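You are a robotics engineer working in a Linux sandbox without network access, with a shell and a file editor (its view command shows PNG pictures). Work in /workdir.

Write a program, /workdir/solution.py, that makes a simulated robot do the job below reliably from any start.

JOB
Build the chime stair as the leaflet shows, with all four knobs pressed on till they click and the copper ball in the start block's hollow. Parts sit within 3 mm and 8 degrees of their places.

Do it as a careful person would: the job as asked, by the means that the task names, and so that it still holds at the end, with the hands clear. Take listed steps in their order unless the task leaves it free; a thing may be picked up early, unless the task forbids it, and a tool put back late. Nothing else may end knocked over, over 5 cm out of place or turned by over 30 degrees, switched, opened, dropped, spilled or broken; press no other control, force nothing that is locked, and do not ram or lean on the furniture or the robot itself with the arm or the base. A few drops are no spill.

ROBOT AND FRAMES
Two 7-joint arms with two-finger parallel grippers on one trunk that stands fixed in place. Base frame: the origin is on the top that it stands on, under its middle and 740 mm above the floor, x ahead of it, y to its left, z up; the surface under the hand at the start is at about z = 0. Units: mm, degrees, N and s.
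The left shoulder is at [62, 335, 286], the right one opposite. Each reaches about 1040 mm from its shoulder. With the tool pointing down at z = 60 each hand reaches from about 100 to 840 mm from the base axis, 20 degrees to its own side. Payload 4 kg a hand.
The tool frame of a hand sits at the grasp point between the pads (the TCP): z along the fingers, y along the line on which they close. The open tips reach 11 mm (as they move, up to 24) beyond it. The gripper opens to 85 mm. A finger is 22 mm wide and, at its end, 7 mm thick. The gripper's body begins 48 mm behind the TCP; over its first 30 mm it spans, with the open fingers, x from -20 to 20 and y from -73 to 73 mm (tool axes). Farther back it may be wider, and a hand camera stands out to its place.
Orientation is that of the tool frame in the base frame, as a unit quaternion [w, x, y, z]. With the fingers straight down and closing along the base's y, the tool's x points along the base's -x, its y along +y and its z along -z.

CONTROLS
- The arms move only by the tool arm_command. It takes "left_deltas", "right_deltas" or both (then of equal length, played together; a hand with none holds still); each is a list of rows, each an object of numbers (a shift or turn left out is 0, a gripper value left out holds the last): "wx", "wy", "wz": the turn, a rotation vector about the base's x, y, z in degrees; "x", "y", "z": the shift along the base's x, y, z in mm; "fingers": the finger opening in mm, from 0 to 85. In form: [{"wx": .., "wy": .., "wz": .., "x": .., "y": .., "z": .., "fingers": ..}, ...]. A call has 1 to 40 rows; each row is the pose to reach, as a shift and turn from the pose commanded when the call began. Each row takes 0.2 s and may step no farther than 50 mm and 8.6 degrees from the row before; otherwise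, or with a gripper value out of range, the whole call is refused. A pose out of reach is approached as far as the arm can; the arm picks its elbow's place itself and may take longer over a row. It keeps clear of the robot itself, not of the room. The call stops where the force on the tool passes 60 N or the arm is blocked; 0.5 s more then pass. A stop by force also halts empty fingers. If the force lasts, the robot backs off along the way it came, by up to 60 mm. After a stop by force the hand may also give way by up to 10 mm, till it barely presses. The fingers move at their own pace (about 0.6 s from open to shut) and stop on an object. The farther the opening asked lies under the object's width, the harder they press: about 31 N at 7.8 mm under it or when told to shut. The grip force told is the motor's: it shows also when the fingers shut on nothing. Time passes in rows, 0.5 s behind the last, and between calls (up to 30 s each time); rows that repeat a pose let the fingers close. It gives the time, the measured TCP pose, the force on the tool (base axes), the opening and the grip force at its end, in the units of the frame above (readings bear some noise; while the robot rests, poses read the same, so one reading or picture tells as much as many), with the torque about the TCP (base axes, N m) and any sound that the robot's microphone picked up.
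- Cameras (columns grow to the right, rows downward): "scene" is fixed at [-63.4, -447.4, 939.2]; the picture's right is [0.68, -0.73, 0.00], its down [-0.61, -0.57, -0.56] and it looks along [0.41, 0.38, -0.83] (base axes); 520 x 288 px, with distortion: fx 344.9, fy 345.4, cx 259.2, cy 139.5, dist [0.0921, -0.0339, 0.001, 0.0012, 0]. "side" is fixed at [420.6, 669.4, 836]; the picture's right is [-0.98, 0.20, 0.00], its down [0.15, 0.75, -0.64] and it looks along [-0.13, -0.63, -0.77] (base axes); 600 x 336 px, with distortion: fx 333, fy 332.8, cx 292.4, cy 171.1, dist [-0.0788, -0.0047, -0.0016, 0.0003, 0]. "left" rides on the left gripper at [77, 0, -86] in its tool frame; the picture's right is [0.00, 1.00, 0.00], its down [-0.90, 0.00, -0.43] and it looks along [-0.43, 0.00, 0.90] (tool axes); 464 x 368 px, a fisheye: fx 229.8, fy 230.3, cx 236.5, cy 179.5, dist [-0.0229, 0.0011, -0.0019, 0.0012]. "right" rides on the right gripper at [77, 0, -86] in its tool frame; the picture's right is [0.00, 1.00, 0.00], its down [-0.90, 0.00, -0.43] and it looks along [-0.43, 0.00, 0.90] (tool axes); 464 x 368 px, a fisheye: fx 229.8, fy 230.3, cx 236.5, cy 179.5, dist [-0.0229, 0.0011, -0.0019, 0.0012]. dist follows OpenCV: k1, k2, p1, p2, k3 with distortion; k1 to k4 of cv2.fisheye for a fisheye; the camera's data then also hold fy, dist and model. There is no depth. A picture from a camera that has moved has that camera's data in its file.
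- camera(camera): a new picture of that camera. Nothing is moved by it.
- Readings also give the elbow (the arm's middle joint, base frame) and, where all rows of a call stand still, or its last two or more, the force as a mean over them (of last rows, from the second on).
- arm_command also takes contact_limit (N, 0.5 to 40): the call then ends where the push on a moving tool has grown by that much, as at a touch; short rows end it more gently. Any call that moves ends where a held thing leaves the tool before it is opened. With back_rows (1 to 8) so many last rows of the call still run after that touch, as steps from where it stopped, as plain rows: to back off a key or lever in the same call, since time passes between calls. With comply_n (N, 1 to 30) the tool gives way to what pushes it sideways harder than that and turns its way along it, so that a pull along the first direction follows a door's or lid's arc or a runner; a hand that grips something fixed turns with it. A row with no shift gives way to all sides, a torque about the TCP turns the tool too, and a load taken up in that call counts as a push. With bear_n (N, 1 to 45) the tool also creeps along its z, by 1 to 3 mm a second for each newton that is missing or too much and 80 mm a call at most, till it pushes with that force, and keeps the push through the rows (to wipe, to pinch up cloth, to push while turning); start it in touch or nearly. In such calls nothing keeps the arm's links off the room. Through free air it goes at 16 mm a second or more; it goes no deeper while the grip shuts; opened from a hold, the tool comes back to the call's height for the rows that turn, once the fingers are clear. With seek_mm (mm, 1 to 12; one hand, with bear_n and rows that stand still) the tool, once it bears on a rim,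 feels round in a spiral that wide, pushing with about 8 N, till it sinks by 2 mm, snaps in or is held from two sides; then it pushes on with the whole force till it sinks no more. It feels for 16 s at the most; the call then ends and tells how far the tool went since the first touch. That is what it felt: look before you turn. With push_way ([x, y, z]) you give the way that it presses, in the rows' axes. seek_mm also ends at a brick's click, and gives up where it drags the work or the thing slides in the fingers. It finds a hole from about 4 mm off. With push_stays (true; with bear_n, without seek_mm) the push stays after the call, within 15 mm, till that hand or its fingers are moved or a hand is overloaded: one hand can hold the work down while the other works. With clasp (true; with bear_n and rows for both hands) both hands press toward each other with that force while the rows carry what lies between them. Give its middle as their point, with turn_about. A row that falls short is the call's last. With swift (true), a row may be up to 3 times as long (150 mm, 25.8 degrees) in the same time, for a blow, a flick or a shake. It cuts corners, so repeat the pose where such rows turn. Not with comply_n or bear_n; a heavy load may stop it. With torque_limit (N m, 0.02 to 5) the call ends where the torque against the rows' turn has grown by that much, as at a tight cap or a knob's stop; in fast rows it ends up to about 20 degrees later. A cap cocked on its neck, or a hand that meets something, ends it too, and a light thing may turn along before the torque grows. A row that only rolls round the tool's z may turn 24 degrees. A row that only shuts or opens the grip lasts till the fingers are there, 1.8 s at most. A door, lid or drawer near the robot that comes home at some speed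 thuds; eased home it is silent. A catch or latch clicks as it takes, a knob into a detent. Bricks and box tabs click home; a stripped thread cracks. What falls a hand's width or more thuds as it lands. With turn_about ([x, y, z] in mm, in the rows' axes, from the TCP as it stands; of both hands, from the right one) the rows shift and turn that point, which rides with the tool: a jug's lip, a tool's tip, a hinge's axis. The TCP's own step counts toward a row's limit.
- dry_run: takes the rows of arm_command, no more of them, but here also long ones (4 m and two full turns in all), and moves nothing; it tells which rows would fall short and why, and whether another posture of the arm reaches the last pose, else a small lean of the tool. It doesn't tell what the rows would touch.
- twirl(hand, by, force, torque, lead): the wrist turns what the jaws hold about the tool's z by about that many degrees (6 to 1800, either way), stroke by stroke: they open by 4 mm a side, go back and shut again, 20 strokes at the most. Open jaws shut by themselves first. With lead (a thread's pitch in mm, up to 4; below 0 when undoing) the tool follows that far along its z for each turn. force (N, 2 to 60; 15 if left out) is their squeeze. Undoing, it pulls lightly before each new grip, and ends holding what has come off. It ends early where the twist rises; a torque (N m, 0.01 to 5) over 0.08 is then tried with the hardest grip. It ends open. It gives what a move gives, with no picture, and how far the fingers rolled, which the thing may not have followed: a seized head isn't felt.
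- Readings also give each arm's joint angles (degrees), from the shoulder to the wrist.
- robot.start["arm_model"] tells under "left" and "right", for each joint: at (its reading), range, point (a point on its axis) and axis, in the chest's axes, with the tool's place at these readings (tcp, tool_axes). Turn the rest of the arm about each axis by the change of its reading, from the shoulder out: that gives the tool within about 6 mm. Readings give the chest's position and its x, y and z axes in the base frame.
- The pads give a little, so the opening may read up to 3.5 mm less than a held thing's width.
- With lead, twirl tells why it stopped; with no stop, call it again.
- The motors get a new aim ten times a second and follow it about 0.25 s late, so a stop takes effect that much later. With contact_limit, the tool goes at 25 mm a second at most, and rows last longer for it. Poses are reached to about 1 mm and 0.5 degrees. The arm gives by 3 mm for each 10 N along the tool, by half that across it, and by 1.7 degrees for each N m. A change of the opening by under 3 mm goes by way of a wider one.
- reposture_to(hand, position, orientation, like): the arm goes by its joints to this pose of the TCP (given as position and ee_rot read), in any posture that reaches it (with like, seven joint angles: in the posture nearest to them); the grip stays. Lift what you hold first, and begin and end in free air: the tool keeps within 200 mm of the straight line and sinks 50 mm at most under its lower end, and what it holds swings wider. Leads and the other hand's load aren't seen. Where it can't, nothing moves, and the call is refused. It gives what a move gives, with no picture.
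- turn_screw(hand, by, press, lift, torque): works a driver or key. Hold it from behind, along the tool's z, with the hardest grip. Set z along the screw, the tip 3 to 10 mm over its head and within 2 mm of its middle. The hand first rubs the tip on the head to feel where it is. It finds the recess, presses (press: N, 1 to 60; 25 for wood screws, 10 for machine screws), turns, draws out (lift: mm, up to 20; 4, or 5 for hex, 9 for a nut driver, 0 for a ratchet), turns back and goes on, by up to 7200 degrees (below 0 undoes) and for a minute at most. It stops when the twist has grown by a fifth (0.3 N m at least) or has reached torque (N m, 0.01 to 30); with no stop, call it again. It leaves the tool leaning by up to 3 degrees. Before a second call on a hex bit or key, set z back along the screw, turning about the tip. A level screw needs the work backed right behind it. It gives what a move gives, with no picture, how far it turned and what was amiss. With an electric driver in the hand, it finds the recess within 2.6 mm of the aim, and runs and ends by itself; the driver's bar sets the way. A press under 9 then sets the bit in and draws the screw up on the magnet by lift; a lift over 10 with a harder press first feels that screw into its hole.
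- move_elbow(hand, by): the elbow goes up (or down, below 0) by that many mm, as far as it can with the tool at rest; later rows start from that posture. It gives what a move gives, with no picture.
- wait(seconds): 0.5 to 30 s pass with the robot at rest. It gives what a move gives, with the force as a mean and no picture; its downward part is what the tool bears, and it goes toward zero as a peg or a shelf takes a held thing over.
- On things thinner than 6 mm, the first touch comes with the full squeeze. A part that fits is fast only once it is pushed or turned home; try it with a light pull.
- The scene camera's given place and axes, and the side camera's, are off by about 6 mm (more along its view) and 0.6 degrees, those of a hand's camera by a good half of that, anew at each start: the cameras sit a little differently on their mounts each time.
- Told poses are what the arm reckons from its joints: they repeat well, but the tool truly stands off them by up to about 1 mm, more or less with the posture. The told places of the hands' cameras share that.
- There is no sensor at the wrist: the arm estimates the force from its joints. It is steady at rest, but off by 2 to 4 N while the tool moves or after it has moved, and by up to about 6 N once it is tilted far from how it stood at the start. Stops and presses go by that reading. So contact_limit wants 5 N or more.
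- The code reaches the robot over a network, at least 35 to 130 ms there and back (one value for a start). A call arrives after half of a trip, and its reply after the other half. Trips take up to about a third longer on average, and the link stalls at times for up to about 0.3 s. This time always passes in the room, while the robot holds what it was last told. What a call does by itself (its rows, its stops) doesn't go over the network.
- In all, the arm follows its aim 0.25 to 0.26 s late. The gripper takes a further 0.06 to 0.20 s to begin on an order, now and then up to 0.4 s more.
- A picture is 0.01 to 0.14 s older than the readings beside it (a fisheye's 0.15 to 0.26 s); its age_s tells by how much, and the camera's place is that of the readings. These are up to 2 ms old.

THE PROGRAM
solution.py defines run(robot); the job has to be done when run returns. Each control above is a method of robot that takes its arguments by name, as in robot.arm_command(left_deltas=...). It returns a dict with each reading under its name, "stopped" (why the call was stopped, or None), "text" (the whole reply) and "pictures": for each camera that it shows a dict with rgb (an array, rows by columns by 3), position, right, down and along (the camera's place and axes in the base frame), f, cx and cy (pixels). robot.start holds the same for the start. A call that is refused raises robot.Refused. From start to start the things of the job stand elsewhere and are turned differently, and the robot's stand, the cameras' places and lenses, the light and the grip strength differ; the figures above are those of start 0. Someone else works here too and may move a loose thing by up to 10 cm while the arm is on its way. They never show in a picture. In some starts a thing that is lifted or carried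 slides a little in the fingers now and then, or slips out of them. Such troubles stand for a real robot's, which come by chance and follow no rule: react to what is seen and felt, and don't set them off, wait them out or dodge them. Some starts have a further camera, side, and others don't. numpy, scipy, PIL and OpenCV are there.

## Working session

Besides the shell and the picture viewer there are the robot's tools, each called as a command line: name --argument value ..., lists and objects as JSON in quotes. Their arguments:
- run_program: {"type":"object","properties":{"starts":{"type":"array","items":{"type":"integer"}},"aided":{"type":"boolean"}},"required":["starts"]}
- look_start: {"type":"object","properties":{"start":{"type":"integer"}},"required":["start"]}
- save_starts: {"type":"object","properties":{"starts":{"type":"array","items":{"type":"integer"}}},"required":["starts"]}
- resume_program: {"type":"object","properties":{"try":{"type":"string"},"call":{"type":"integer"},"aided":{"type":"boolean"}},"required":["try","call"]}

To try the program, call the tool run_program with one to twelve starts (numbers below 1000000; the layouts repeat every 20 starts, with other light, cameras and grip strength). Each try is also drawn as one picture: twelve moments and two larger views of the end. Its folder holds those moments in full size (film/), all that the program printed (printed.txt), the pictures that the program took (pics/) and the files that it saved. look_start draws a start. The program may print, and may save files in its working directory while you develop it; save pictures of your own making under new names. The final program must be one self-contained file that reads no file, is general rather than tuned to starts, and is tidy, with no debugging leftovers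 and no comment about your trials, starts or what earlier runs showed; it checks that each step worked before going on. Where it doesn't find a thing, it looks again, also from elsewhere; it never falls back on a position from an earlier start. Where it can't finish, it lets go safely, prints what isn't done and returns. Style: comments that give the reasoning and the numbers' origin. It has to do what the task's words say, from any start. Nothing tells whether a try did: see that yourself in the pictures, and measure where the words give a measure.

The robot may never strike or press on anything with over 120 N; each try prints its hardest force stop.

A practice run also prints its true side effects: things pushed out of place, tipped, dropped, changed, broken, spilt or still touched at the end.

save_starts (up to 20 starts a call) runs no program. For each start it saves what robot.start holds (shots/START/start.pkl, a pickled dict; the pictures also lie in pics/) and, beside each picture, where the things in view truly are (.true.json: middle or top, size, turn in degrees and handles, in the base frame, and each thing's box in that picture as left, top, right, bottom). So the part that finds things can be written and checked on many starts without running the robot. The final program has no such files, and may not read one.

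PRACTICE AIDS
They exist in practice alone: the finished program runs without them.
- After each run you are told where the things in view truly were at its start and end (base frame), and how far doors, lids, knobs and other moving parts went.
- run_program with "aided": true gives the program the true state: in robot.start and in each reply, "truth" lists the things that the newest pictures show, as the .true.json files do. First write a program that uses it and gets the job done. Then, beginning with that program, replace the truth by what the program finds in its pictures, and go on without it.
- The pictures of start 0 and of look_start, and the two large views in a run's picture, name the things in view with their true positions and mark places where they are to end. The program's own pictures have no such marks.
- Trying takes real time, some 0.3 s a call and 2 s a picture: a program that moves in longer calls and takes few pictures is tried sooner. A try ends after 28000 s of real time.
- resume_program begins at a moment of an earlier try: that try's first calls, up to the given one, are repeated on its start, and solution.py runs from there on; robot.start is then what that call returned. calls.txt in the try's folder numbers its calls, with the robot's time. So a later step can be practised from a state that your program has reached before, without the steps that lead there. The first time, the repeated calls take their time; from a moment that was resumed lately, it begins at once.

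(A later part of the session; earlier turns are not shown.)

```bash
cd /workdir; cat src/d_arm.py src/e_parts.py
```

```text
# ---------------------------------------------------------------- arms

class Trouble(Exception):
    """A step didn't go as planned."""


class Hopeless(Exception):
    """Trying again wouldn't help."""


# From the robot's arm model: the links from shoulder to elbow, to wrist, to TCP.
UPPER_ARM, FOREARM, HAND = 421.0, 314.5, 310.0

OPEN_BY = 13            # the fingers pass a part this much wider than it is,
TIGHT = 6               # or only this much, where there is no room for that
SQUEEZE = 8             # asking for this much less than the width gives the full 31 N


def downward(x, y, z, facing):
    """The tool pointing down, with its camera on the side that `facing` tells."""
    return pose(x, y, z, wz=facing) @ pose(wx=180)


def way_up(T):
    """The direction in which a hand comes and goes: as upright as can be along its pads."""
    return unit(Z - T[2, 1] * T[:3, 1])


def backed(T, distance):
    return pose(*distance * way_up(T)) @ T


class Arm:
    def __init__(self, robot, side):
        self.robot, self.side = robot, side
        self.sign = 1 if side == 'left' else -1
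        self.shoulder = np.array([60.0, 330 * self.sign, 286])
        self.mount = Guess(np.eye(4), [4] * 3 + [0.5] * 3)
        self.load = None                    # the part in its fingers
        self.parked = True
        self.read(robot.start)

    def read(self, reply):
        w, x, y, z = reply[self.side + '_ee_rot']
        self.T = placed(reply[self.side + '_position'], Rotation.from_quat([x, y, z, w]))
        self.gap = reply[self.side + '_finger_gap']
        self.clicked = bool(re.search('heard:.*(snap|click)', reply['text']))
        self.force = np.array(reply[self.side + '_contact_force'])  #DBG
        log(self, reply)  #DBG
        if self.load and not self.holds(self.load.grip):
            self.load.last_seen, self.load.strayed = self.T @ self.load.held, True
            self.load = None
            self.fingers(self.gap + OPEN_BY)    # else the robot stops the next move for the loss
            raise Trouble('it slipped out of the fingers')
        return reply.get('stopped')

    def call(self, control, **arguments):
        """Use one of the robot's controls. Tells why it stopped early, if it did."""
        try:
            return self.read(getattr(self.robot, control)(**arguments))
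        except self.robot.Refused as refusal:
            raise Trouble(f'the robot refused a move ({refusal})') from None

    def holds(self, grip, slack=2.5):
        """The pads give, so the opening reads up to 3.5 mm under the width."""
        return -4.5 < self.gap - grip.width < slack

    def posture(self, T):
        """The joint angles for a pose with the elbow straight up, where it is clear of the
        walls and the work; None if that needs a joint within a few degrees of its end."""
        wrist = T[:3, 3] - HAND * T[:3, 2] - self.shoulder
        cosine = (wrist @ wrist - UPPER_ARM ** 2 - FOREARM ** 2) / (2 * UPPER_ARM * FOREARM)
        if not -0.8 < cosine < 0.93:
            return None
        elbow = math.acos(cosine)
        lift = (math.atan2(math.hypot(*wrist[:2]), wrist[2])
                - math.atan2(FOREARM * math.sin(elbow), UPPER_ARM + FOREARM * cosine))
        swing, lift, elbow = np.degrees([math.atan2(wrist[1], wrist[0]), lift, elbow])
        R = (pose(wz=swing) @ pose(wy=lift + elbow))[:3, :3].T @ T[:3, :3]
        twist, bend, roll = np.degrees([math.atan2(R[1, 2], R[0, 2]), math.acos(R[2, 2]),
                                        math.atan2(R[2, 1], -R[2, 0])])
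        s = self.sign
        joints = np.array([-s * swing, lift, 0, elbow, s * twist, bend, wrap(s * roll + 180)])
        if abs(swing) > 130 or abs(twist) > 110 or not 12 < bend < 112 or abs(joints[6]) > 166:
            return None
        return joints

    def links(self, joints):
        """The poses of upper arm, forearm and tool: the inverse of posture()."""
        swing, lift, _, elbow, twist, bend, roll = joints
        s = self.sign
        upper = pose(*self.shoulder, wz=-s * swing) @ pose(wy=lift)
        fore = upper @ pose(z=UPPER_ARM, wy=elbow)
        wrist = fore @ pose(z=FOREARM, wz=s * twist) @ pose(wy=bend)
        return upper, fore, wrist @ pose(z=HAND, wz=s * roll - 180)

    def body(self, T, hand):
        """The arm with its tool at T, as (shape, pose) pairs."""
        joints = self.posture(T)
        links = [] if joints is None else self.links(joints)
        return [(hand, T), *zip(map(link_shape, (UPPER_ARM, FOREARM)), links)]

    def room(self, T, gap, solids, enough):
        """The hand's clearance at T and on the way down to it, up to `enough`."""
        if self.posture(T) is None or self.posture(raised(T, 120)) is None:
            return -math.inf
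        skin = apply(T, hand_shape(round(gap)).skin)
        # The tips may come close to what is under them. A leaning hand may be under a bar's end.
        for height in (1.5, 20, 50) if tilt(T) > 160 else (1.5, *range(10, 80, 10)):
            if enough > 0:
                enough = solids.clearance(skin + height * way_up(T), enough)
        return enough

    def room_to_grip(self, T, grip, solids):
        """The same for the open hand and for the nearly shut one, which must catch nothing else."""
        room = self.room(T, grip.gap, solids, 3.0)
        skin = apply(backed(T, 1.5), hand_shape(round(grip.width + 3)).skin)
        return solids.clearance(skin, room) if room > 0 else room

    def command(self, rows, fingers=None, **options):
        keys = ('x', 'y', 'z', 'wx', 'wy', 'wz')
        grip = {} if fingers is None else {'fingers': float(fingers)}
        options[self.side + '_deltas'] = [dict(zip(keys, map(float, row)), **grip) for row in rows]
        note('cmd', len(rows), np.round(rows[-1], 2), fingers, {k: v for k, v in options.items() if 'deltas' not in k})  #DBG
        return self.call('arm_command', **options)

    def glide(self, shift, turn=(0, 0, 0), step=25.0, **options):
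        """A straight move in rows of at most `step` mm, and one more to settle."""
        count = min(39, max(1, math.ceil(norm(shift) / step), math.ceil(norm(turn) / 8)))
        rows = [np.r_[shift, turn] * min(k / count, 1) for k in range(1, count + 2)]
        return self.command(rows, **options)

    def move(self, goal, **options):
        """Rows count from the pose that was last asked for. If something had held the tool off
        that, it takes a second move, and a careful one, to get there."""
        for _ in range(2):
            turn = Rotation.from_matrix(goal[:3, :3] @ self.T[:3, :3].T).as_rotvec(degrees=True)
            stopped = self.glide(goal[:3, 3] - self.T[:3, 3], turn, **options)
            if stopped or norm(goal[:3, 3] - self.T[:3, 3]) < 6:
                return stopped
            options['contact_limit'] = 10
        raise Trouble('the arm fell short')

    def descend(self, goal, step=5):
        """Go down to where nothing should be, ready to stop at a touch."""
        stopped = self.move(goal, step=step, contact_limit=10)
        if stopped and norm(goal[:3, 3] - self.T[:3, 3]) > 2.5:
            raise Trouble('something is in the way')
        return stopped

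    def trim(self, position, point=(0, 0, 0), within=0.3):
        """Friction in the joints leaves the tool half a mm off or more. Nudge it until `point`,
        which rides with it, is at `position`."""
        for _ in range(4):
            miss = position - apply(self.T, point)
            if norm(miss[:2]) < within and abs(miss[2]) < 0.8:
                return
            self.glide(0.7 * miss)

    def swing(self, goal):
        """Go by the joints. Unlike long rows, this doesn't let the elbow wander off."""
        x, y, z, w = Rotation.from_matrix(goal[:3, :3]).as_quat().tolist()
        note('swing', numbers(goal)[:3].round(), round(heading(goal)), self.posture(goal).round())  #DBG
        stopped = self.call('reposture_to', hand=self.side, position=goal[:3, 3].tolist(),
                            orientation=[w, x, y, z], like=self.posture(goal).tolist())
        if stopped:
            raise Trouble(stopped)

    def fingers(self, gap):
        self.command(np.zeros((2, 6)), fingers=np.clip(gap, 0, 85))

    def let_go(self, away):
        """Open the fingers by less than they took to pass the part, and draw them clear."""
        self.load = None
        self.fingers(self.gap + OPEN_BY - 3)
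        self.glide(55 * away, step=12)

    def look(self):
        """The arm creeps on for a moment after a move, and a picture is a quarter second old."""
        self.call('wait', seconds=0.5)
        picture = self.robot.camera(camera=self.side)['pictures'][self.side]
        view = View(picture, self.T[:3, 3], self.mount, self.gap)
        keep(view, self, picture)  #DBG
        self.T = view.tool
        return view


# ---------------------------------------------------------------- parts

# A way to hold a part: the tool's pose in the part's frame, the part's width between the pads,
# their opening as they pass it, and what it costs against the best way. A deep grip is the safest, as a part may slide in the
# fingers; where it leaves them no room at the seat, the part is let go `short` above that.
# `tag` is the same for grips that differ only by a turn that leaves the part looking the same.
Grip = collections.namedtuple('Grip', 'T width gap short cost tag')

LEANS = (0, -15, 15, -25, 25, -35, 35, -45, 45)     # about the line on which the fingers close


def bite(lean, depth, aside):
    """How far from the pads' ends they meet a point, if it is `aside` of their middle and their
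    lowest corner is `depth` under it. They are 22 wide."""
    lean = math.radians(lean)
    return (depth - 11 * abs(math.sin(lean)) + aside * math.sin(lean)) / math.cos(lean)


def make_grip(tag, point, facing, lean, width, depth, aside=0.0, short=0.0, cost=0.0):
    back = bite(lean, depth, aside) - tip_reach(width)
    T = downward(*point, facing) @ pose(wy=lean) @ pose(aside, 0, back)
    return Grip(T, width, width + OPEN_BY, short, cost + abs(lean) / 8, tag)


def patch(radius):
    """Points 1 mm apart on a disc."""
    points = np.mgrid[-9:10, -9:10, 0:1].reshape(3, -1).T
    return points[norm(points, axis=1) < radius]


HOLE_SPOTS = patch(5.3)
HOLE = 1.1 * (norm(HOLE_SPOTS, axis=1) < 3)     # 6 wide, and a third as bright as the face round it


class Part:
    """`lead` is how far a part slides home after it first meets its seat."""

    waits_at = None         # the height of its fixture; None for what lies about
    rise = 24               # the last look before the grip is taken from this much higher
    leans = LEANS[:3]       # with which it may be built in
    crown = None            # where closed fingers press it home, if it is let go short of that
    waist = 0.0             # the height of the middle about which a round part may be turned

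    # For when it has fallen:
    ups = (Z,)              # those of its directions that can point up as it lies on the table
    looks = None            # how many of these, from the first on, look unlike each other
    sections = ()           # where the pads can meet it: point, line of closing, width, depths
    steady = True           # it stays upright on the bare table
    asides = (0,)           # how far off their middle they may do so
    flips = [np.eye(4)]     # the turns that leave most or all of its edges as they were
    faces = ()              # the poses of the faces that bear a mark
    spots = mark = None     # points on such a face, and how dark they are
    mark_weight = 1.0

    def __init__(self, name, shape, lead, goal=None):
        self.name, self.shape, self.lead, self.goal = name, shape, lead, goal
        self.rests = [shape.lying(up) for up in self.ups]
        self.T = None                       # where it lies loose, if that is known
        self.sure = False                   # it was seen there clearly, or from two sides
        self.seat = None                    # its pose on the base, once it is built in
        self.grip = None                    # while it is held: how,
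        self.taken = self.held = None       # and its pose in the tool's frame, at first and now
        self.last_seen = pose(350)
        self.strayed = False                # it has fallen, and may lie anyhow
        self.views = []                     # if so, the pictures of it as it lies
        self.takes = []                     # (arm, grip, its pose) of each time it was taken

    def target(self):
        """Its place, in the base's frame."""
        return self.goal

    def grips(self, facings, lean):
        """The grips for taking it upright and building it in."""
        raise NotImplementedError

    def spare_grips(self, T):
        """The grips for moving it or turning it over, as it lies at T. One that is far from its
        middle lets it swing, and one that closes aslant brings the hand close to the table."""
        grips, body, up = [], Solids([(self.shape, np.eye(4))]), T[2, :3]
        for k, (point, line, width, depths) in enumerate(self.sections):
            if abs(up @ line) > 0.75:
                continue
            top = unit(up - (up @ line) * line)
            frame = placed(point, Rotation.from_matrix(np.array([np.cross(line, top), line, top]).T))
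            cost = 4 * abs(up @ line) + (norm(point - self.shape.middle) / 50) ** 2
            for facing, lean, depth, aside in itertools.product((0, 180), LEANS, depths, self.asides):
                if (held := bite(lean, depth, aside)) > 1:
                    grip = make_grip((k, facing, lean, aside), (0, 0, 0), facing, lean, width, depth,
                                     aside, cost=cost + abs(aside) / 8 + 6 / (1 + held))
                    grip = grip._replace(T=frame @ grip.T)
                    if body.clearance(apply(grip.T, hand_shape(grip.gap).skin), 3) >= 3:
                        grips.append(grip)
        return grips

    def evidence(self, T, views, others):
        """What speaks for a pose besides its edges. It was last seen like that: a long part rolls
        over easily, but hardly goes end over end. Its mark shows: from afar that keeps a quarter
        of its strength, and a blank face gives under a tenth."""
        total, solids = -turned(T, self.last_seen) / 4500, Solids(others)
        if (long := self.shape.long) is not None:
            total += 0.05 * (T[:3, :3] @ long) @ (self.last_seen[:3, :3] @ long)
        for view, face in itertools.product(views, self.faces * (self.mark is not None)):
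            shades = [view.shade(self.spots + shift, T @ face, solids) for shift in patch(1.5)]
            if all(shade is not None for shade in shades):
                mark, far = self.mark - self.mark.mean(), norm(view.eye - (T @ face)[:3, 3])
                strength = (np.array(shades) @ mark).max() / (mark @ mark)
                total += self.mark_weight * (strength - 0.15) * (200 / far) ** 2
        return total

    def alike(self, T):
        """Of the poses that look just like T, the nearest to that in which it was last seen."""
        return T

    def grudge(self, arm, grip):
        """What a grip costs for being like those that went wrong where the part now lies."""
        return sum((arm is other) + 4 * (norm(grip.T[:3, 3] - bad.T[:3, 3]) < 3
                                         and abs(grip.T[:3, 1] @ bad.T[:3, 1]) > 0.9)
                   for other, bad, T in self.takes if apart(T, self.T) < 5 and turned(T, self.T) < 8)


class Stringer(Part):
    waits_at, rise = TRAY_FLOOR, 48
    ups = (Z, Y, -Y)
    sections = [(((k - 2.5) * 27.1, 0, step_top(k) / 2 + 6), Z, step_top(k) + 12, (4.5,))
                for k in (5, 4, 2)]         # from its underside to the tip of a pin
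    sections += [((x, 0, z), Y, 12, (16, 8)) for x, z in ((-13.5, 34), (-54, 46), (40, 18))]

    def __init__(self, groove):
        super().__init__('stringer', stringer_shape(), BASE_TOP - SEAT, groove)

    def grips(self, facings, lean):
        """Over its centre of mass; the camera sees more of it from the low end."""
        return [make_grip((facing, lean), (-13.5, 0, 34), facing, lean, 12, 16, cost=facing / 180)
                for facing in (0, 180)]


class Bar(Part):
    waits_at, crown = RAILS, (0, 0, 5)
    ups, looks = (Z, X, -X, -Z), 2
    flips = turns_about((0, 0, 2.5), 180 * X, 180 * Y, 180 * Z)
    faces, spots = [pose(z=5)], patch(8.3)          # its letter is learned when it is taken

    def __init__(self, colour, stringers):
        self.step, self.stringers = list(BAR_COLOURS).index(colour), stringers
        super().__init__(colour + ' bar', bar_shape(self.step, *BAR_COLOURS[colour]), 12 - WASHER)
        end = BAR_LENGTHS[self.step] / 2 - 3
        self.sections = [((0, y, 2.5), *across) for y in np.linspace(-end, end, 9)
                         for across in ((X, 22, (8, 4, 1.3)), (Z, 5, (9, 3)))]

    def target(self):
        pin = ((self.step - 2.5) * 27.1, 0, step_top(self.step) + WASHER)
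        right, left = sorted((apply(s.seat, pin) for s in self.stringers), key=lambda p: p[1])
        return pose(*(left + right) / 2, wz=bearing(left - right) - 90)

    def grips(self, facings, lean):
        """One finger comes down over the next lower bar, which is 3 mm under this one."""
        return [make_grip((facing, lean, under), (0, 0, 2.5), facing, lean, 22, 2.5 + under,
                          short=max(0, under - 1.2), cost=(7 - under) / 2)
                for facing in (90, -90) for under in (7, 1, -1.2)]


class EndPiece(Part):
    """The start block or the end box. Each has two posts for the fences."""

    def __init__(self, name, shape, x, length, height, post):
        on_posts = (-POST - 3, 0, -length / 2 - abs(post[0]))      # and on the far edge of its top
        self.ups = (Z, X, -X, Y, -Y, unit(on_posts * np.array([np.sign(-post[0]), 1, 1])))
        super().__init__(name, shape, BASE_TOP - SEAT, pose(x, 0, SEAT))
        self.length, self.height, self.post = length, height, post
        self.depth = min(height - 9, 24)
        self.rise = self.depth + 14
        self.flips = turns_about((0, 0, height / 2), 180 * X, 180 * Y, 180 * Z, 90 * Z, -90 * Z)
        self.sections = [((0, 0, z), *across, (18, 12, 4)) for z in np.arange(14, height - 5, 22)
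                         for across in ((X, length), (Y, 50))]

    def collar(self, side):
        """The foot of one of its posts, in the base's frame."""
        return apply(self.seat, (self.post[0], 16 * side, self.post[1]))

    def grips(self, facings, lean):
        """The camera sees it best from outside the stair. In place there is no room for a finger
        between it and the bars, so a grip along its length (tag None) serves only to move it."""
        point, depth = (0, 0, self.height - self.depth / 2), self.depth / 2
        outward = bearing(self.goal[:3, 3])
        across = [make_grip((turn, lean), point, outward + turn, lean, 50, depth, cost=turn / 180)
                  for turn in (0, 180)]
        return across + [make_grip(None, point, facing, lean, self.length, depth)
                         for facing in (90, 270)]


class Fence(Part):
    waits_at, rise, crown = 10.0, 30, (0, 0, 40)
    ups, steady = (RAIL[:3, 2], Y, -Y), False
    sections = [(apply(RAIL, x * X), line, 8, (5.5,))
                for x in (-73, -50, -25, 0, 25, 50, 73) for line in RAIL[:3, 1:3].T]
    sections += [(eye + 7 * Z, line, 14, (5.5, 3)) for eye in EYES for line in (Y, Z)]
    flips = [RAIL @ pose(wx=roll) @ inv(RAIL) for roll in range(0, 360, 90)]
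    faces, spots, mark = EYE_FACES, HOLE_SPOTS, HOLE
    mark_weight = 0.04      # the holes look alike from above and from below

    def __init__(self, side, block, box):
        super().__init__('fence', fence_shape(), POST)
        self.side, self.block, self.box = side, block, box
        self.eyes = fence_shape()
        self.eyes.edges = self.eyes.edges[np.abs(self.eyes.edges[:, 0]) > 90]

    def evidence(self, T, views, others):
        """Only the eyes tell on which side the rail lies, so their edges count once more."""
        share, = fit(views, [(self.eyes, Guess(T, [0.1] * 6))], others, reaches=(1.5,))
        return share + super().evidence(T, views, others)

    def alike(self, T):
        return T @ RAIL @ pose(wy=180 * (T[:3, 0] @ self.last_seen[:3, 0] < 0)) @ inv(RAIL)

    def target(self):
        high, low = self.block.collar(self.side), self.box.collar(self.side)
        return pose(*((high + low) / 2)[:2], low[2], wz=bearing(low - high))

    def grips(self, facings, lean):
        """Over the middle of a bar, so that the tips clear the next higher one, and off the
        rail's middle towards the camera, so that this sees an eye from above."""
        return [make_grip((facing, lean, depth), apply(RAIL, x * X), facing, lean, 8, depth - 0.4,
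                          short=max(0, depth - 5), cost=(14 - depth) / 2)
                for x, facing in ((14, 0), (-14, 180)) for depth in (14, 9.5, 4.5)
                if bite(lean, depth, 0) > 4]


class Round(Part):
    """A part that can be taken from any side. `shoulder` is how far above its waist the pads
    still find its full width."""

    def grips(self, facings, lean):
        """Off-centre and shallow grips are for when it lies against something, or the hand has
        to lean. Less than 2.5 mm on the pads would be within the errors of arm and camera."""
        grips = []
        for depth, aside in itertools.product(self.depths, (0, -4, 4, -5.5, 5.5, -7, 7)):
            margin = bite(lean, depth, aside) + self.shoulder
            cost = abs(aside) / 4 + 5 * (1 - margin / (self.depths[0] + self.shoulder))
            tag = (depth, aside, lean if self.shoulder else 0)
            grips += [make_grip(tag, self.waist * Z, facing, lean, self.width, depth, aside,
                                self.short(depth), cost) for facing in facings if margin > 2.5]
        return grips

    def short(self, depth):
        return 0

    def alike(self, T):
        return T @ pose(wz=heading(inv(T) @ self.last_seen))


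class Ball(Round):
    width, waist, shoulder, depths = 12.7, 6.35, 0, (5.0, 3.2)
    leans = LEANS[:1]

    def __init__(self, block):
        super().__init__('ball', Sphere(self.waist, COPPER), HOLLOW)
        self.block = block

    def target(self):
        return self.block.seat @ pose(-12, 0, self.block.height - HOLLOW)

    def short(self, depth):
        """The tips stop 1 mm over the block."""
        return depth - self.waist + HOLLOW + 1


class Knob(Round):
    width, waist, shoulder, depths = 15, 9.0, 4, (7.5, 4.5, 1.0)
    ups, looks = (Z, *map(spoke, range(0, 360, 30)), -Z), 2
    sections = [((0, 0, 6.5), spoke(angle), 15, (6, 5)) for angle in range(0, 180, 30)]
    sections += [((0, 0, 6.5), Z, 13, (6,))]
    asides = (0, -4, 4, -7, 7)
    flips = turns_about((0, 0, 6.5), 180 * Y)
    faces, spots, mark = [pose(wx=180)], HOLE_SPOTS, HOLE

    def __init__(self, piece, side):
        super().__init__('knob', knob_shape(), POST - EYE_HEIGHT)
        self.piece, self.side = piece, side

    def target(self):
        return pose(*self.piece.collar(self.side) + EYE_HEIGHT * Z)

    def evidence(self, T, views, others):
        """On its side, its ends are in the shade and the hole hardly shows. A wrong guess comes
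        out as soon as it stands, so the first one is kept."""
        if self.T is not None and abs(T[2, 2]) < 0.7 and abs(self.T[2, 2]) < 0.7:
            return T[:3, 2] @ self.T[:3, 2]
        return super().evidence(T, views, others)
```

```bash
cd /workdir; cat src/f_scene.py
```

```text
# ---------------------------------------------------------------- the table and what is on it

SEEN = 0.5              # a thing counts as seen if this share of its edge points is met
SURE = 0.72             # shadows and the leaflet's drawings may meet up to this share by chance

# How far off a guess may be: for a first find, for a thing on a known floor, and for the base.
# Height and tilt are left as free as the arm's own errors need.
ROUGH = (10, 10, 4, 0.5, 0.5, 4)
STANDING = (4, 4, 0.5, 0.15, 0.15, 4)
WORK = (2, 2, 0.8, 0.15, 0.15, 0.7)
ANYHOW = (10, 10, 10, 6, 6, 6)
LEVEL = (4, 4, 6, 0.15, 0.15, 4)
CLOSE = (1, 1, 1, 1, 1, 1)
IN_HAND = (3, 3, 3, 2, 2, 2)


class Scene:
    """What is known of the things on the table."""

    def __init__(self):
        stringers = [Stringer(groove) for groove in GROOVES]
        # From the low end upward, so that the fingers always have a free step beside them.
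        bars = [Bar(colour, stringers) for colour in reversed(BAR_COLOURS)]
        block = EndPiece('start block', block_shape(), -106, 44, 78, (8, 84.7))
        box = EndPiece('end box', box_shape(), 106, 42, 25, (-8, 27.7))
        self.ball = Ball(block)
        self.parts = [*stringers, *bars, block, box, self.ball,         # the leaflet's order
                      *(Fence(side, block, box) for side in (-1, 1)),
                      *(Knob(piece, side) for piece in (block, box) for side in (-1, 1))]
        self.base = self.corner = None
        self.fixtures = [(table_shape(), np.eye(4)), (mounts_shape(), np.eye(4))]
        self.trays = []
        self.ruled_out = []                 # (kind of part, pose) of what only looked like one

    def stair(self, without=None):
        """The base with the parts that are built in, as one shape."""
        shape = base_shape()
        for part in self.parts:
            if part.seat is not None and part is not without:
                shape.add(part.shape, part.seat)
        return shape

    def around(self, without=None):
        """Everything known but the stair, as (shape, pose) pairs."""
        loose = [(p.shape, p.T) for p in self.parts if p.T is not None and p is not without]
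        return self.fixtures + self.trays + loose

    def everything(self, without=None):
        stair = [] if self.base is None else [(self.stair(without), self.base)]
        return self.around(without) + stair

    def floor(self, T):
        """The height of the surface under a pose."""
        floors = [(tray.solids[0][1], at, TRAY_FLOOR) for tray, at in self.trays]
        for half, at, z in floors:
            if (np.abs(apply(inv(at), T[:3, 3])[:2]) < half[:2]).all():
                return z
        return 0.0

    def facings(self):
        """Directions to try for the hand: all round, and exactly along the base and the trays."""
        along = [heading(T) for T in [self.base] + [at for _, at in self.trays]]
        return [*range(0, 360, 20), *(yaw + turn for yaw in along for turn in range(0, 360, 90))]

    def free_places(self, part, rest):
        """The poses in which a part can lie like `rest` on the table or in a tray, 28 mm clear
        of all else. The places are 50 mm apart or more, and the handiest comes first."""
        relief, skin = Relief(self.everything(part), 28), apply(rest, part.shape.skin)
        size, (x_end, y_end) = norm(skin[:, :2], axis=1).max() + 70, self.corner[:2, 3]
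        spots = [pose(x, y) for x in np.arange(150 + size, x_end - size, 20)
                 for y in np.arange(y_end + size, self.base[1, 3] + 450, 20)]
        spots.sort(key=lambda T: apart(T, part.last_seen) + 2 * apart(T, self.base))
        skins = {yaw: apply(pose(wz=yaw), skin[::1 + len(skin) // 200]) for yaw in range(0, 360, 30)}
        places = []
        for spot in spots:
            if all(apart(spot, T) > 50 for T in places[::-1]):
                z = self.floor(spot)
                places += [raised(spot, z) @ pose(wz=yaw) @ rest for yaw, points in skins.items()
                           if relief.under(points + spot[:3, 3]).max() < z + 0.5]
        return places

    def refit(self, shape, T, views, others, spread=STANDING, thorough=False):
        """Fit a shape from T; gives (share, pose). To be thorough, try also what a sweep might
        mistake for it: its quarter turns and, if it is long, shifts along its length."""
        def trial(start):
            guess = Guess(start, spread, inv(start) @ pose(*apply(start, shape.middle)))
            share, = fit(views, [(shape, guess)], others, reaches=(6, 4, 2.5, 1.5))
            if shape.black or shape.hue is not None:
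                share *= max(view.colour_match(shape, guess.T) for view in views)
            return share, guess.T

        turns = range(90, shape.period * thorough, 90)
        best = max([trial(T), *(trial(T @ pose(wz=turn)) for turn in turns)], key=by_first)
        if thorough and shape.long is not None and SEEN - 0.15 < best[0]:
            shifts = [best[1] @ pose(*far * shape.long) for far in (-28, -19, -10, 10, 19, 28)]
            best = max([best, *map(trial, shifts)], key=by_first)
        return best

    def find(self, shape, views, z, others, spread=STANDING, centre=None, radius=300, **options):
        """Where the views show a shape, best first, as (share, pose). z None: on the floor."""
        found, tried = [], []
        for view in views:
            middle = view.tool[:2, 3] if centre is None else centre
            for T in view.sweep(shape, middle, radius, 2 if z is None else z, **options):
                if all(apart(T, other) > 3 for other in tried):
                    tried.append(T)
                    start = levelled(T, self.floor(T) if z is None else z)
                    found.append(self.refit(shape, start, views, others, spread, 'yaws' not in options))
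        found.sort(key=lambda entry: -entry[0])
        distinct = []
        for share, T in found:
            if share > SEEN and all(apart(T, other) > 12 for _, other in distinct):
                distinct.append((share, T))
        note('find', [(round(s, 2), numbers(T)[:3].round(1).tolist(), round(heading(T), 1)) for s, T in distinct[:6]], 'next', [round(s, 2) for s, _ in found if s <= SEEN][:1])  #DBG
        return distinct

    def spot(self, part, views, **where):
        """Look in these views for a part, and for those of its twins that aren't known yet.
        A long shape matches in many places along one part, so more places are tried for it."""
        twins = [p for p in self.parts if p.name == part.name and p.T is None and p.seat is None]
        twins.sort(key=lambda p: p is not part)
        keep = 3 + len(twins) * (1 if part.shape.long is None else 4)
        note('spot', part.name)  #DBG
        for z in dict.fromkeys([part.waits_at, None]):
            for share, T in self.find(part.shape, views, z, self.everything(), keep=keep, **where):
                if twins and self.has_room(twins[0], T) and not self.is_ruled_out(part, T, share):
                    twin = twins.pop(0)
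                    flipped = part.shape.period == 180 and T[:2, 0] @ twin.last_seen[:2, 0] < 0
                    twin.T, twin.sure = T @ pose(wz=180 * flipped), share > SURE
                    if isinstance(part, Fence) and z:
                        self.fixtures.append((fence_stand_shape(), T))
            if part.T is not None:
                return True
        return False

    def has_room(self, part, T):
        """A part can't reach into other things by more than the errors of measuring. This is
        also what tells a knob from the foot of a fence's peg, which looks just like one."""
        solids, skin = Solids(self.everything(part)), apply(T, part.shape.skin)
        core = solids.clearance(skin.mean(0)[None], 5)
        return solids.clearance(skin, 0) > -3 and core > (4.5 if isinstance(part, Round) else 1)

    def sight(self, part, view, thorough=False):
        """Measure a part anew: somebody may have moved it, so the newest picture has the last
        word. A part that was surely there stays as it is, if the view of it is blocked."""
        before, others = part.T, self.everything(part)
        if part.strayed:
            part.views.append(view.without(others))
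            T = self.locate(part, before)
            share, T = (0, T) if T is None else self.refit(part.shape, T, [view], others, CLOSE)
            seen = share > SEEN - 0.1
        else:
            share, T = self.refit(part.shape, before, [view], others, STANDING, thorough)
            known = part.sure and apart(T, before) < 3
            seen = share > SEEN - 0.1 * known and self.has_room(part, T)
        note('sight', part.name, round(float(share), 2), *([numbers(inv(before) @ T), numbers(T)] if seen else []))  #DBG
        shown(view, [(part.shape, T if seen else before)], others)  #DBG
        if not seen and part.sure and Solids(others).screen(part.shape, before, view.eye):
            return
        if not seen:
            self.forget(part)
            if not part.strayed:
                self.spot(part, [view], centre=before[:2, 3], radius=130)
            raise Trouble('it is not where it was')
        part.T, part.last_seen, part.sure = T, T, True
        if norm(apply(T - before, part.shape.middle)) > 10 or turned(T, before) > 15:
            raise Trouble('it lies otherwise than it seemed')
        if isinstance(part, Bar) and not part.strayed:
            mark = view.shade(part.spots, T @ part.faces[0], Solids(others))
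            part.mark = part.mark if mark is None else mark

    def forget(self, part):
        self.ruled_out.append((part.name, part.T))
        part.T, part.last_seen = None, part.T

    def glimpses(self, part, view, centre, radius):
        """Where one view seems to show a part that may lie anyhow, and on anything, which may
        reverse its contrast. Gives the likeliest first, as (share, pose, the pose if it lay flat
        on the floor there)."""
        others, found = self.everything(part), []
        rests = [(rest, z) for rest in part.rests[:part.looks] for z in (4, BASE_TOP, 45, 85)]
        for rest, z in rests + [(np.eye(4), part.waits_at)] * bool(part.waits_at):
            shape = Shape(period=360 if tilt(rest) else part.shape.period)
            shape.add(part.shape, rest)
            for T in view.sweep(shape, centre, radius, z, reverse=0.6):
                flat = levelled(T, z if z == part.waits_at else self.floor(T)) @ rest
                share, T = self.refit(part.shape, T @ rest, [view], others, ANYHOW)
                if not self.is_ruled_out(part, flat, share):
                    found.append((share, T, flat))
        seat = self.base @ part.target() if part.takes else None        # it may have fallen home
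        if seat is not None and norm(seat[:2, 3] - centre[:2]) < radius:
            found.append((*self.refit(part.shape, seat, [view], others), seat))
        return sorted(found, key=lambda entry: -entry[0])

    def locate(self, part, hint):
        """Measure a fallen part near `hint` in the pictures of it; None if they don't show it.
        It has to rest on something, and lies flat unless there is a prop under it. If there is,
        one picture leaves its distance in doubt, so that is tried in steps."""
        shape, others = part.shape, self.everything(part)
        views = part.views[:3] + part.views[3:][-2:]
        solids, relief = Solids(others), Relief(others, 4)
        bearers = Solids([(thing, T) for thing, T in others if not thing.steep])

        def trial(start, spread, bonus=0.0):
            share, T = self.refit(shape, start, views, others, spread)
            skin = apply(T, shape.skin)
            if spread is ANYHOW and relief.under(skin).max() < self.floor(T) + 1:
                bonus -= 0.12
            sunk, core = (-solids.clearance(points, 0) for points in (skin, skin.mean(0)[None]))
            if part.takes and apart(T, self.base @ part.target()) < 4:  # the solids have no hollows
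                sunk = core = 0
            off = max(bearers.clearance(skin, 10), sunk)
            return share + bonus - max(0, off - 2.5) / 20 - (core > 1.5), T, spread

        glimpses = self.glimpses(part, views[-1], apply(hint, shape.middle), 45)
        trials = [trial(hint, STANDING, 0.03)]
        trials += [trial(turn @ flat, STANDING, 0.05) for _, _, flat in glimpses[:12]
                   for turn in turns_about(apply(flat, shape.middle), 180 * Z)]
        for T in [hint] + [T for _, T, _ in glimpses[:4]] if len(views) > 1 else []:
            sight = unit(apply(T, shape.middle) - views[-1].eye)
            trials += [trial(pose(*far * sight) @ T, ANYHOW) for far in range(-36, 37, 18)]
        # It may as well lie flat on something else. A knob is too small for a sweep to tell how.
        T = max(trials, key=by_first)[1]
        starts = [stood(T[:3, :3] @ up) @ T for up in part.ups if T[2, :3] @ up > 0.94][:1]
        if isinstance(part, Knob):
            starts = [pose(wz=yaw) @ rest for rest in part.rests[:2] for yaw in range(0, 180, 30)]
        trials += [trial(pose(*apply(T - start, shape.middle)) @ start, LEVEL, 0.04)
                   for start in starts]
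        share, T, spread = max(trials, key=by_first)
        note('locate', part.name, round(share, 2), apply(T, shape.middle), round(tilt(T)), spread)  #DBG
        if share < SEEN:
            return None
        trials = [trial(part.alike(T @ flip), spread) for flip in part.flips]
        note('flips', [(round(s, 2), round(part.evidence(T, views, others), 2), round(tilt(T))) for s, T, _ in trials])  #DBG
        return max(trials, key=lambda entry: entry[0] + part.evidence(entry[1], views, others))[1]

    def is_ruled_out(self, part, T, share):
        """One bad picture doesn't outweigh a clear one; two do."""
        count = sum(name == part.name and apart(T, at) < 10 for name, at in self.ruled_out)
        return count > (share > SURE)
```

```bash
cd /workdir; cat src/g_move.py
```

```text
# ---------------------------------------------------------------- moving about

CRUISE = 140.0          # an empty hand stays this high: the finished stair stands 127 tall
HEADROOM = 20.0         # under what is carried; it may slide down in the fingers by half of that


class Mover:
    """Moves the arms over the table. One waits aside while the other works."""

    def __init__(self, robot):
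        self.scene = Scene()
        self.left, self.right = self.arms = Arm(robot, 'left'), Arm(robot, 'right')

    def other(self, arm):
        return self.right if arm is self.left else self.left

    def parking(self, arm):
        """Out of the other arm's way, and with a view of its own tray."""
        if arm is self.left:
            return downward(370, max(self.scene.base[1, 3] + 380, 400), 260, -90)
        return downward(330, min(self.scene.base[1, 3] - 360, -330), 260, 90)

    def obstacles(self, arm, without=None, now=False):
        """What an arm has to keep clear of: right now, or once the other one is parked."""
        other = self.other(arm)
        if other.parked or not now:
            body = other.body(self.parking(other), idle_hand_shape())
        else:
            body = other.body(other.T, hand_shape(round(other.gap)))
            if other.load:
                body.append((other.load.shape, other.T @ other.load.held))
        return Solids(self.scene.everything(without) + body)

    def park(self, arm):
        if not arm.parked and not arm.load:
            self.cross(arm, self.parking(arm), 85)
            arm.parked = True

    def travel(self, arm, goal, gap=None):
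        self.park(self.other(arm))
        arm.parked = False
        self.cross(arm, goal, gap)

    def cross(self, arm, goal, gap):
        """Up and across, to `goal` or as far over it as the things there ask. An empty hand
        takes the opening `gap` once it is up."""
        skin = hand_shape(round(max(arm.gap, gap or 0))).skin
        if arm.load:
            skin = np.vstack([skin, apply(arm.load.held, arm.load.shape.skin)])
        start, *stops, end = self.route(arm, goal, skin)
        if start[2, 3] > arm.T[2, 3] + 2 and arm.move(start):
            raise Trouble('the hand caught on something')
        if gap is not None and abs(gap - arm.gap) > 2:
            arm.command(np.zeros((1, 6)), fingers=gap)
        for stop in stops:
            arm.swing(stop)
        if end[2, 3] < arm.T[2, 3] - 10 and arm.move(end):
            raise Trouble('the hand caught on something')

    def route(self, arm, goal, skin):
        """Poses from over the hand to over `goal`; it swings through all but the first and the
        last. The joints turn evenly, so the hand goes in an arc round the shoulder, or in two by
        way of a point beside it. A load may slip: it goes in short stretches, each no higher
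        than it must be, and round the stair rather than over it."""
        relief, solids = Relief(self.scene.everything(), 16), self.obstacles(arm, now=True)
        least, stride = (HEADROOM, 70) if arm.load else (CRUISE, 400)

        def rise(T):
            points = apply(T, skin)
            return (np.maximum(relief.under(points) + HEADROOM, least) - points[:, 2]).max()

        def track(joints, count):
            return [arm.links(q)[2] for a, b in zip(joints, joints[1:])
                    for q in np.linspace(a, b, count, endpoint=False)] + [arm.links(joints[-1])[2]]

        start, end = (raised(T, max(0, rise(T))) for T in (arm.T, goal))
        first, last = arm.posture(start), arm.posture(end)
        if last is None:
            raise Trouble('a place is out of reach')
        if first is None:
            start, end = (raised(T, max(0, CRUISE - apply(T, skin)[:, 2].min())) for T in (start, end))
            return [start, end, end]
        middle, ways = arm.links((first + last) / 2)[2], []
        outward = pose(wz=bearing(middle[:3, 3] - arm.shoulder))
        for shift in itertools.product(range(-240, 241, 80), (-160, 0, 160), [0]):
            via = arm.posture(pose(*apply(outward, shift)) @ middle)
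            if via is None or abs(via[6] - (first[6] + last[6]) / 2) > 90:
                continue
            poses = [start, *track([first, via, last], 12)[1:-1], end]
            places = np.array([T[:3, 3] for T in poses])
            needs = places[:, 2] + [0, *map(rise, poses[1:-1]), 0]
            needs[[0, -1]] = [T[2, 3] + rise(T) for T in (start, end)]
            count = norm(np.diff(places[:, :2], axis=0), axis=1).sum() / stride
            count = 2 * math.ceil(count / 2) if any(shift) else math.ceil(count + 0.01)
            marks = np.linspace(0, 24, min(count, 12) + 1).round().astype(int)
            heights = [needs[a:b + 1].max() for a, b in zip([0, *marks], [*marks[1:], 24])]
            heights = np.maximum(heights, [start[2, 3], *[0] * (len(marks) - 2), end[2, 3]])
            stops = [raised(poses[k], z - places[k, 2]) for k, z in zip(marks, heights)]
            # Each mm of the way costs more the farther the load would fall, and on what.
            places[:, 2] = np.interp(range(25), marks, heights)
            places = np.vstack([start[:3, 3], places, end[:3, 3]])
            risk = places[1:, 2] + 600 * (relief.under(places[1:]) > 20) * bool(arm.load)
            ways.append((norm(np.diff(places, axis=0), axis=1) @ risk + 2000 * len(stops), stops))

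        best = (math.inf, None)
        for cost, stops in sorted(ways, key=by_first):
            joints = [arm.posture(T) for T in stops]
            if cost < best[0] and all(q is not None for q in joints):
                room = min(solids.clearance(apply(T, skin), 12)
                           for T in track(joints, 2 + 16 // len(stops))[1:-1])
                best = min(best, (cost + 1e5 * (12 - room), stops), key=by_first)
        if best[1] is None:
            raise Trouble('no way there was found')
        note('route', round(best[0]), [T[:3, 3].round().astype(int).tolist() for T in best[1]])  #DBG
        return best[1] + [end]

    def viewpoints(self, x, y, height):
        """The arms and poses for looking at a place from above, the handiest first."""
        for arm in self.arms if y > self.scene.base[1, 3] + 100 else self.arms[::-1]:
            solids = self.obstacles(arm)
            out = unit(np.array([x, y, 0]) - arm.shoulder * [1, 1, 0])
            inward = out * np.sign(400 - apart(pose(x, y), pose(*arm.shoulder)))
            for back, turn, aside in itertools.product(
                    (0, 60, 120), (-90, 90, -140, 140, 0), (0, -130, 130)):
                T = downward(x, y, height, bearing(out) - turn * arm.sign)
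                T = pose(*back * inward) @ T @ pose(y=aside)
                if arm.room(T, 85, solids, 25) >= 25:
                    yield arm, T

    def view_from(self, x, y, suits=lambda eye: True, height=210):
        """A picture from over a place, as a list of one view, or none if no hand gets there.
        `suits` tells which positions of the camera will do."""
        points = (point for point in self.viewpoints(x, y, height) if suits((point[1] @ CAMERA)[:3, 3]))
        for arm, T in itertools.islice(points, 3):
            with contextlib.suppress(Trouble):
                self.travel(arm, T, 85)
                return [arm.look()]
        return []


# ---------------------------------------------------------------- getting to know the table

class Finder(Mover):
    def survey(self):
        """Find the base and the room, calibrate both cameras on the base, find the parts."""
        scene = self.scene
        for arm in self.arms:
            arm.swing(downward(370, 230 * arm.sign, 260, -90 * arm.sign))
        views = {arm: [arm.look()] for arm in self.arms}
        first = views[self.left] + views[self.right]

        def landmark(name, shape, **where):
            found = scene.find(shape, first, 0, scene.fixtures, ROUGH, **where)
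            if not found:
                self.left.swing(downward(330, 30, 280, 180))
                found = scene.find(shape, [self.left.look()], 0, scene.fixtures, ROUGH, **where)
            if not found:
                raise Trouble(f'the {name} was not found')
            return levelled(found[0][1], 0)

        scene.base = landmark('base', base_shape(), centre=(300, 0))
        leaflet = leaflet_shape()
        scene.fixtures.append((leaflet, landmark('leaflet', leaflet, centre=(520, 50), yaws=(0,))))
        self.right.swing(self.parking(self.right))
        views[self.right].append(self.right.look())
        scene.corner = views[self.right][-1].table_corner()
        if scene.corner is None:
            self.right.swing(raised(self.parking(self.right), 100) @ pose(wz=30))
            scene.corner = self.right.look().table_corner()
            self.right.swing(self.parking(self.right))
        if scene.corner is None:
            raise Trouble("the table's corner was not found")
        scene.fixtures.append((walls_shape(), scene.corner))
        note('corner', scene.corner[:2, 3])  #DBG

        for arm in self.arms:
            views[arm] += self.calibrate(arm)
            self.park(arm)
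        views[self.left].append(self.left.look())
        self.take_stock(views[self.left], views[self.right])

    def calibrate(self, arm):
        """The camera sits up to 6 mm and 0.6 degrees off its told place. Seen from three
        sides, the base shows by how much. If they disagree, the base has been moved."""
        scene, shape = self.scene, base_shape()
        for _ in range(3):
            x, y = scene.base[:2, 3]
            out, views = bearing(scene.base[:3, 3] - arm.shoulder), []
            for turn in (-115, 0, 115):
                self.travel(arm, downward(x, y, 165, out + turn * arm.sign), 85)
                views.append(arm.look())
            base = Guess(scene.base, (10, 10, 0.01, 0.01, 0.01, 3))
            share, = fit(views, [(shape, base)], reaches=(12, 10, 8, 5, 3, 2, 1.5, 1.5),
                         calibrate=True)
            note('calibrated', share, numbers(arm.mount.T), numbers(base.T))  #DBG
            if share > 0.75:
                scene.base = base.T
                return views
            arm.mount.frame = arm.mount.prior
            for _, T in scene.find(shape, [arm.look()], 0, scene.fixtures, ROUGH)[:1]:
                scene.base = levelled(T, 0)
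        raise Trouble('the cameras could not be calibrated on the base')

    def take_stock(self, left_views, right_views):
        scene = self.scene
        views = left_views + right_views
        for part in scene.parts:
            if isinstance(part, (Stringer, Bar)) and part.T is None:
                if not scene.spot(part, [left_views[0], left_views[-1]]):
                    scene.spot(part, left_views[1:-1])
            if isinstance(part, Stringer) and part.T is not None:
                for bar in scene.parts:     # they lie the same way round, letters and all
                    if isinstance(bar, Bar):
                        bar.last_seen = part.T
        # The pale tray hardly shows against the table, but the stringers stand in clips on it.
        stringers = [p.T for p in scene.parts if isinstance(p, Stringer) and p.T is not None]
        if len(stringers) == 2:
            middle = pose(*(stringers[0][:2, 3] + stringers[1][:2, 3]) / 2, wz=heading(stringers[0]))
            scene.trays.append((pale_tray_shape(), middle @ pose(0, -CLIPS)))
        tray = tray_shape()
        for _, T in scene.find(tray, right_views[:3], 0, scene.everything())[:1]:
            scene.trays.append((tray, levelled(T, 0)))
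        for kind, pictures in ((Fence, right_views[:2]), (EndPiece, views), (Round, views)):
            for part in scene.parts:
                if isinstance(part, kind) and part.T is None:
                    scene.spot(part, pictures)

    def make_sure(self, wanted):
        """Know where the wanted part lies, and all that are tall enough to be in the hand's way."""
        for part in self.scene.parts:
            needed = part.seat is None and (part is wanted or not isinstance(part, Round))
            for _ in range(6):
                if part.T is None and needed:
                    self.search(part)
                if part.T is not None and not part.sure:
                    self.look_over(part)
        if wanted.T is None:
            raise Trouble('only things that look like it were found')

    def look_over(self, part):
        """Look at a doubtful part from where nothing hides it, and forget it unless it shows."""
        scene, T = self.scene, part.T
        others = Solids(scene.everything(part))
        views = self.view_from(*apply(T, part.shape.middle)[:2],
                               lambda eye: not others.screen(part.shape, T, eye), 170)
        if not views or part.strayed and not self.examine(part, T, views[0]):
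            scene.forget(part)
        elif not part.strayed:
            with contextlib.suppress(Trouble):
                scene.sight(part, views[0], thorough=True)

    def search(self, part):
        """Go over the whole table, from where a part was last known outward. If one of its kind
        has fallen, or it isn't found standing, look for it in every attitude. Each round looks
        from between the places of the last one."""
        scene = self.scene
        part.strayed = any(twin.strayed for twin in scene.parts if twin.name == part.name)
        for shift in (0, -95, 0):
            ys = np.arange(scene.corner[1, 3] + 150, scene.base[1, 3] + 560, 190) - shift
            places = itertools.product(np.add((130, 330, 520), shift), ys)
            places = sorted(places, key=lambda place: apart(pose(*place), part.last_seen))
            for x, y in [part.last_seen[:2, 3] + shift / 2, *places]:
                for view in self.view_from(x, y):
                    if (self.track_down(part, view) if part.strayed
                            else scene.spot(part, [view], radius=240)):
                        return
            part.strayed = True
            scene.ruled_out.clear()
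        raise Hopeless(f'the {part.name} was not found')

    def track_down(self, part, view):
        """Follow up the two best glimpses of a fallen part, those near where it fell first."""
        scene, tried = self.scene, []
        glimpses = scene.glimpses(part, view.without(scene.everything()), view.tool[:2, 3], 240)
        glimpses.sort(key=lambda entry: min(apart(entry[1], part.last_seen), 300) / 2000 - entry[0])
        note('glimpses', [(round(s, 2), apply(T, part.shape.middle).round()) for s, T, _ in glimpses[:5]])  #DBG
        for share, hint, flat in glimpses:
            middle = pose(*apply(hint, part.shape.middle))
            if share > SEEN - 0.1 and len(tried) < 2 and all(apart(middle, T) > 30 for T in tried):
                if self.examine(part, hint, view):
                    return True
                tried.append(middle)
                scene.ruled_out.append((part.name, flat))
        return False

    def examine(self, part, hint, view):
        """Locate a fallen part in this view and in one from another side: for a long part, from
        across its length. If neither shows the face with its mark, or the opposite one, take a
        third that does. Tells whether it is there."""
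        scene, shape = self.scene, part.shape
        others, middle = scene.everything(part), apply(hint, shape.middle)
        axis = unit(view.eye - middle) if shape.long is None else hint[:3, :3] @ shape.long
        views = [view] + self.view_from(
            *middle[:2], lambda eye: norm(np.cross(eye - view.eye, axis)) > 110)
        part.views = [view.without(others) for view in views]
        T = scene.locate(part, hint)
        if T is not None and part.faces:
            face = T @ part.faces[0]

            def shows_face(eye):
                return abs(unit(eye - face[:3, 3]) @ face[:3, 2]) > 0.42

            if not any(shows_face(view.eye) for view in views):
                views = self.view_from(*face[:2, 3], shows_face, 170)
                part.views += [view.without(others) for view in views]
                T = scene.locate(part, T)
        if T is not None:
            shown(part.views[-1], [(shape, T)], others)  #DBG
            part.T, part.last_seen, part.sure = T, T, True
        return T is not None
```

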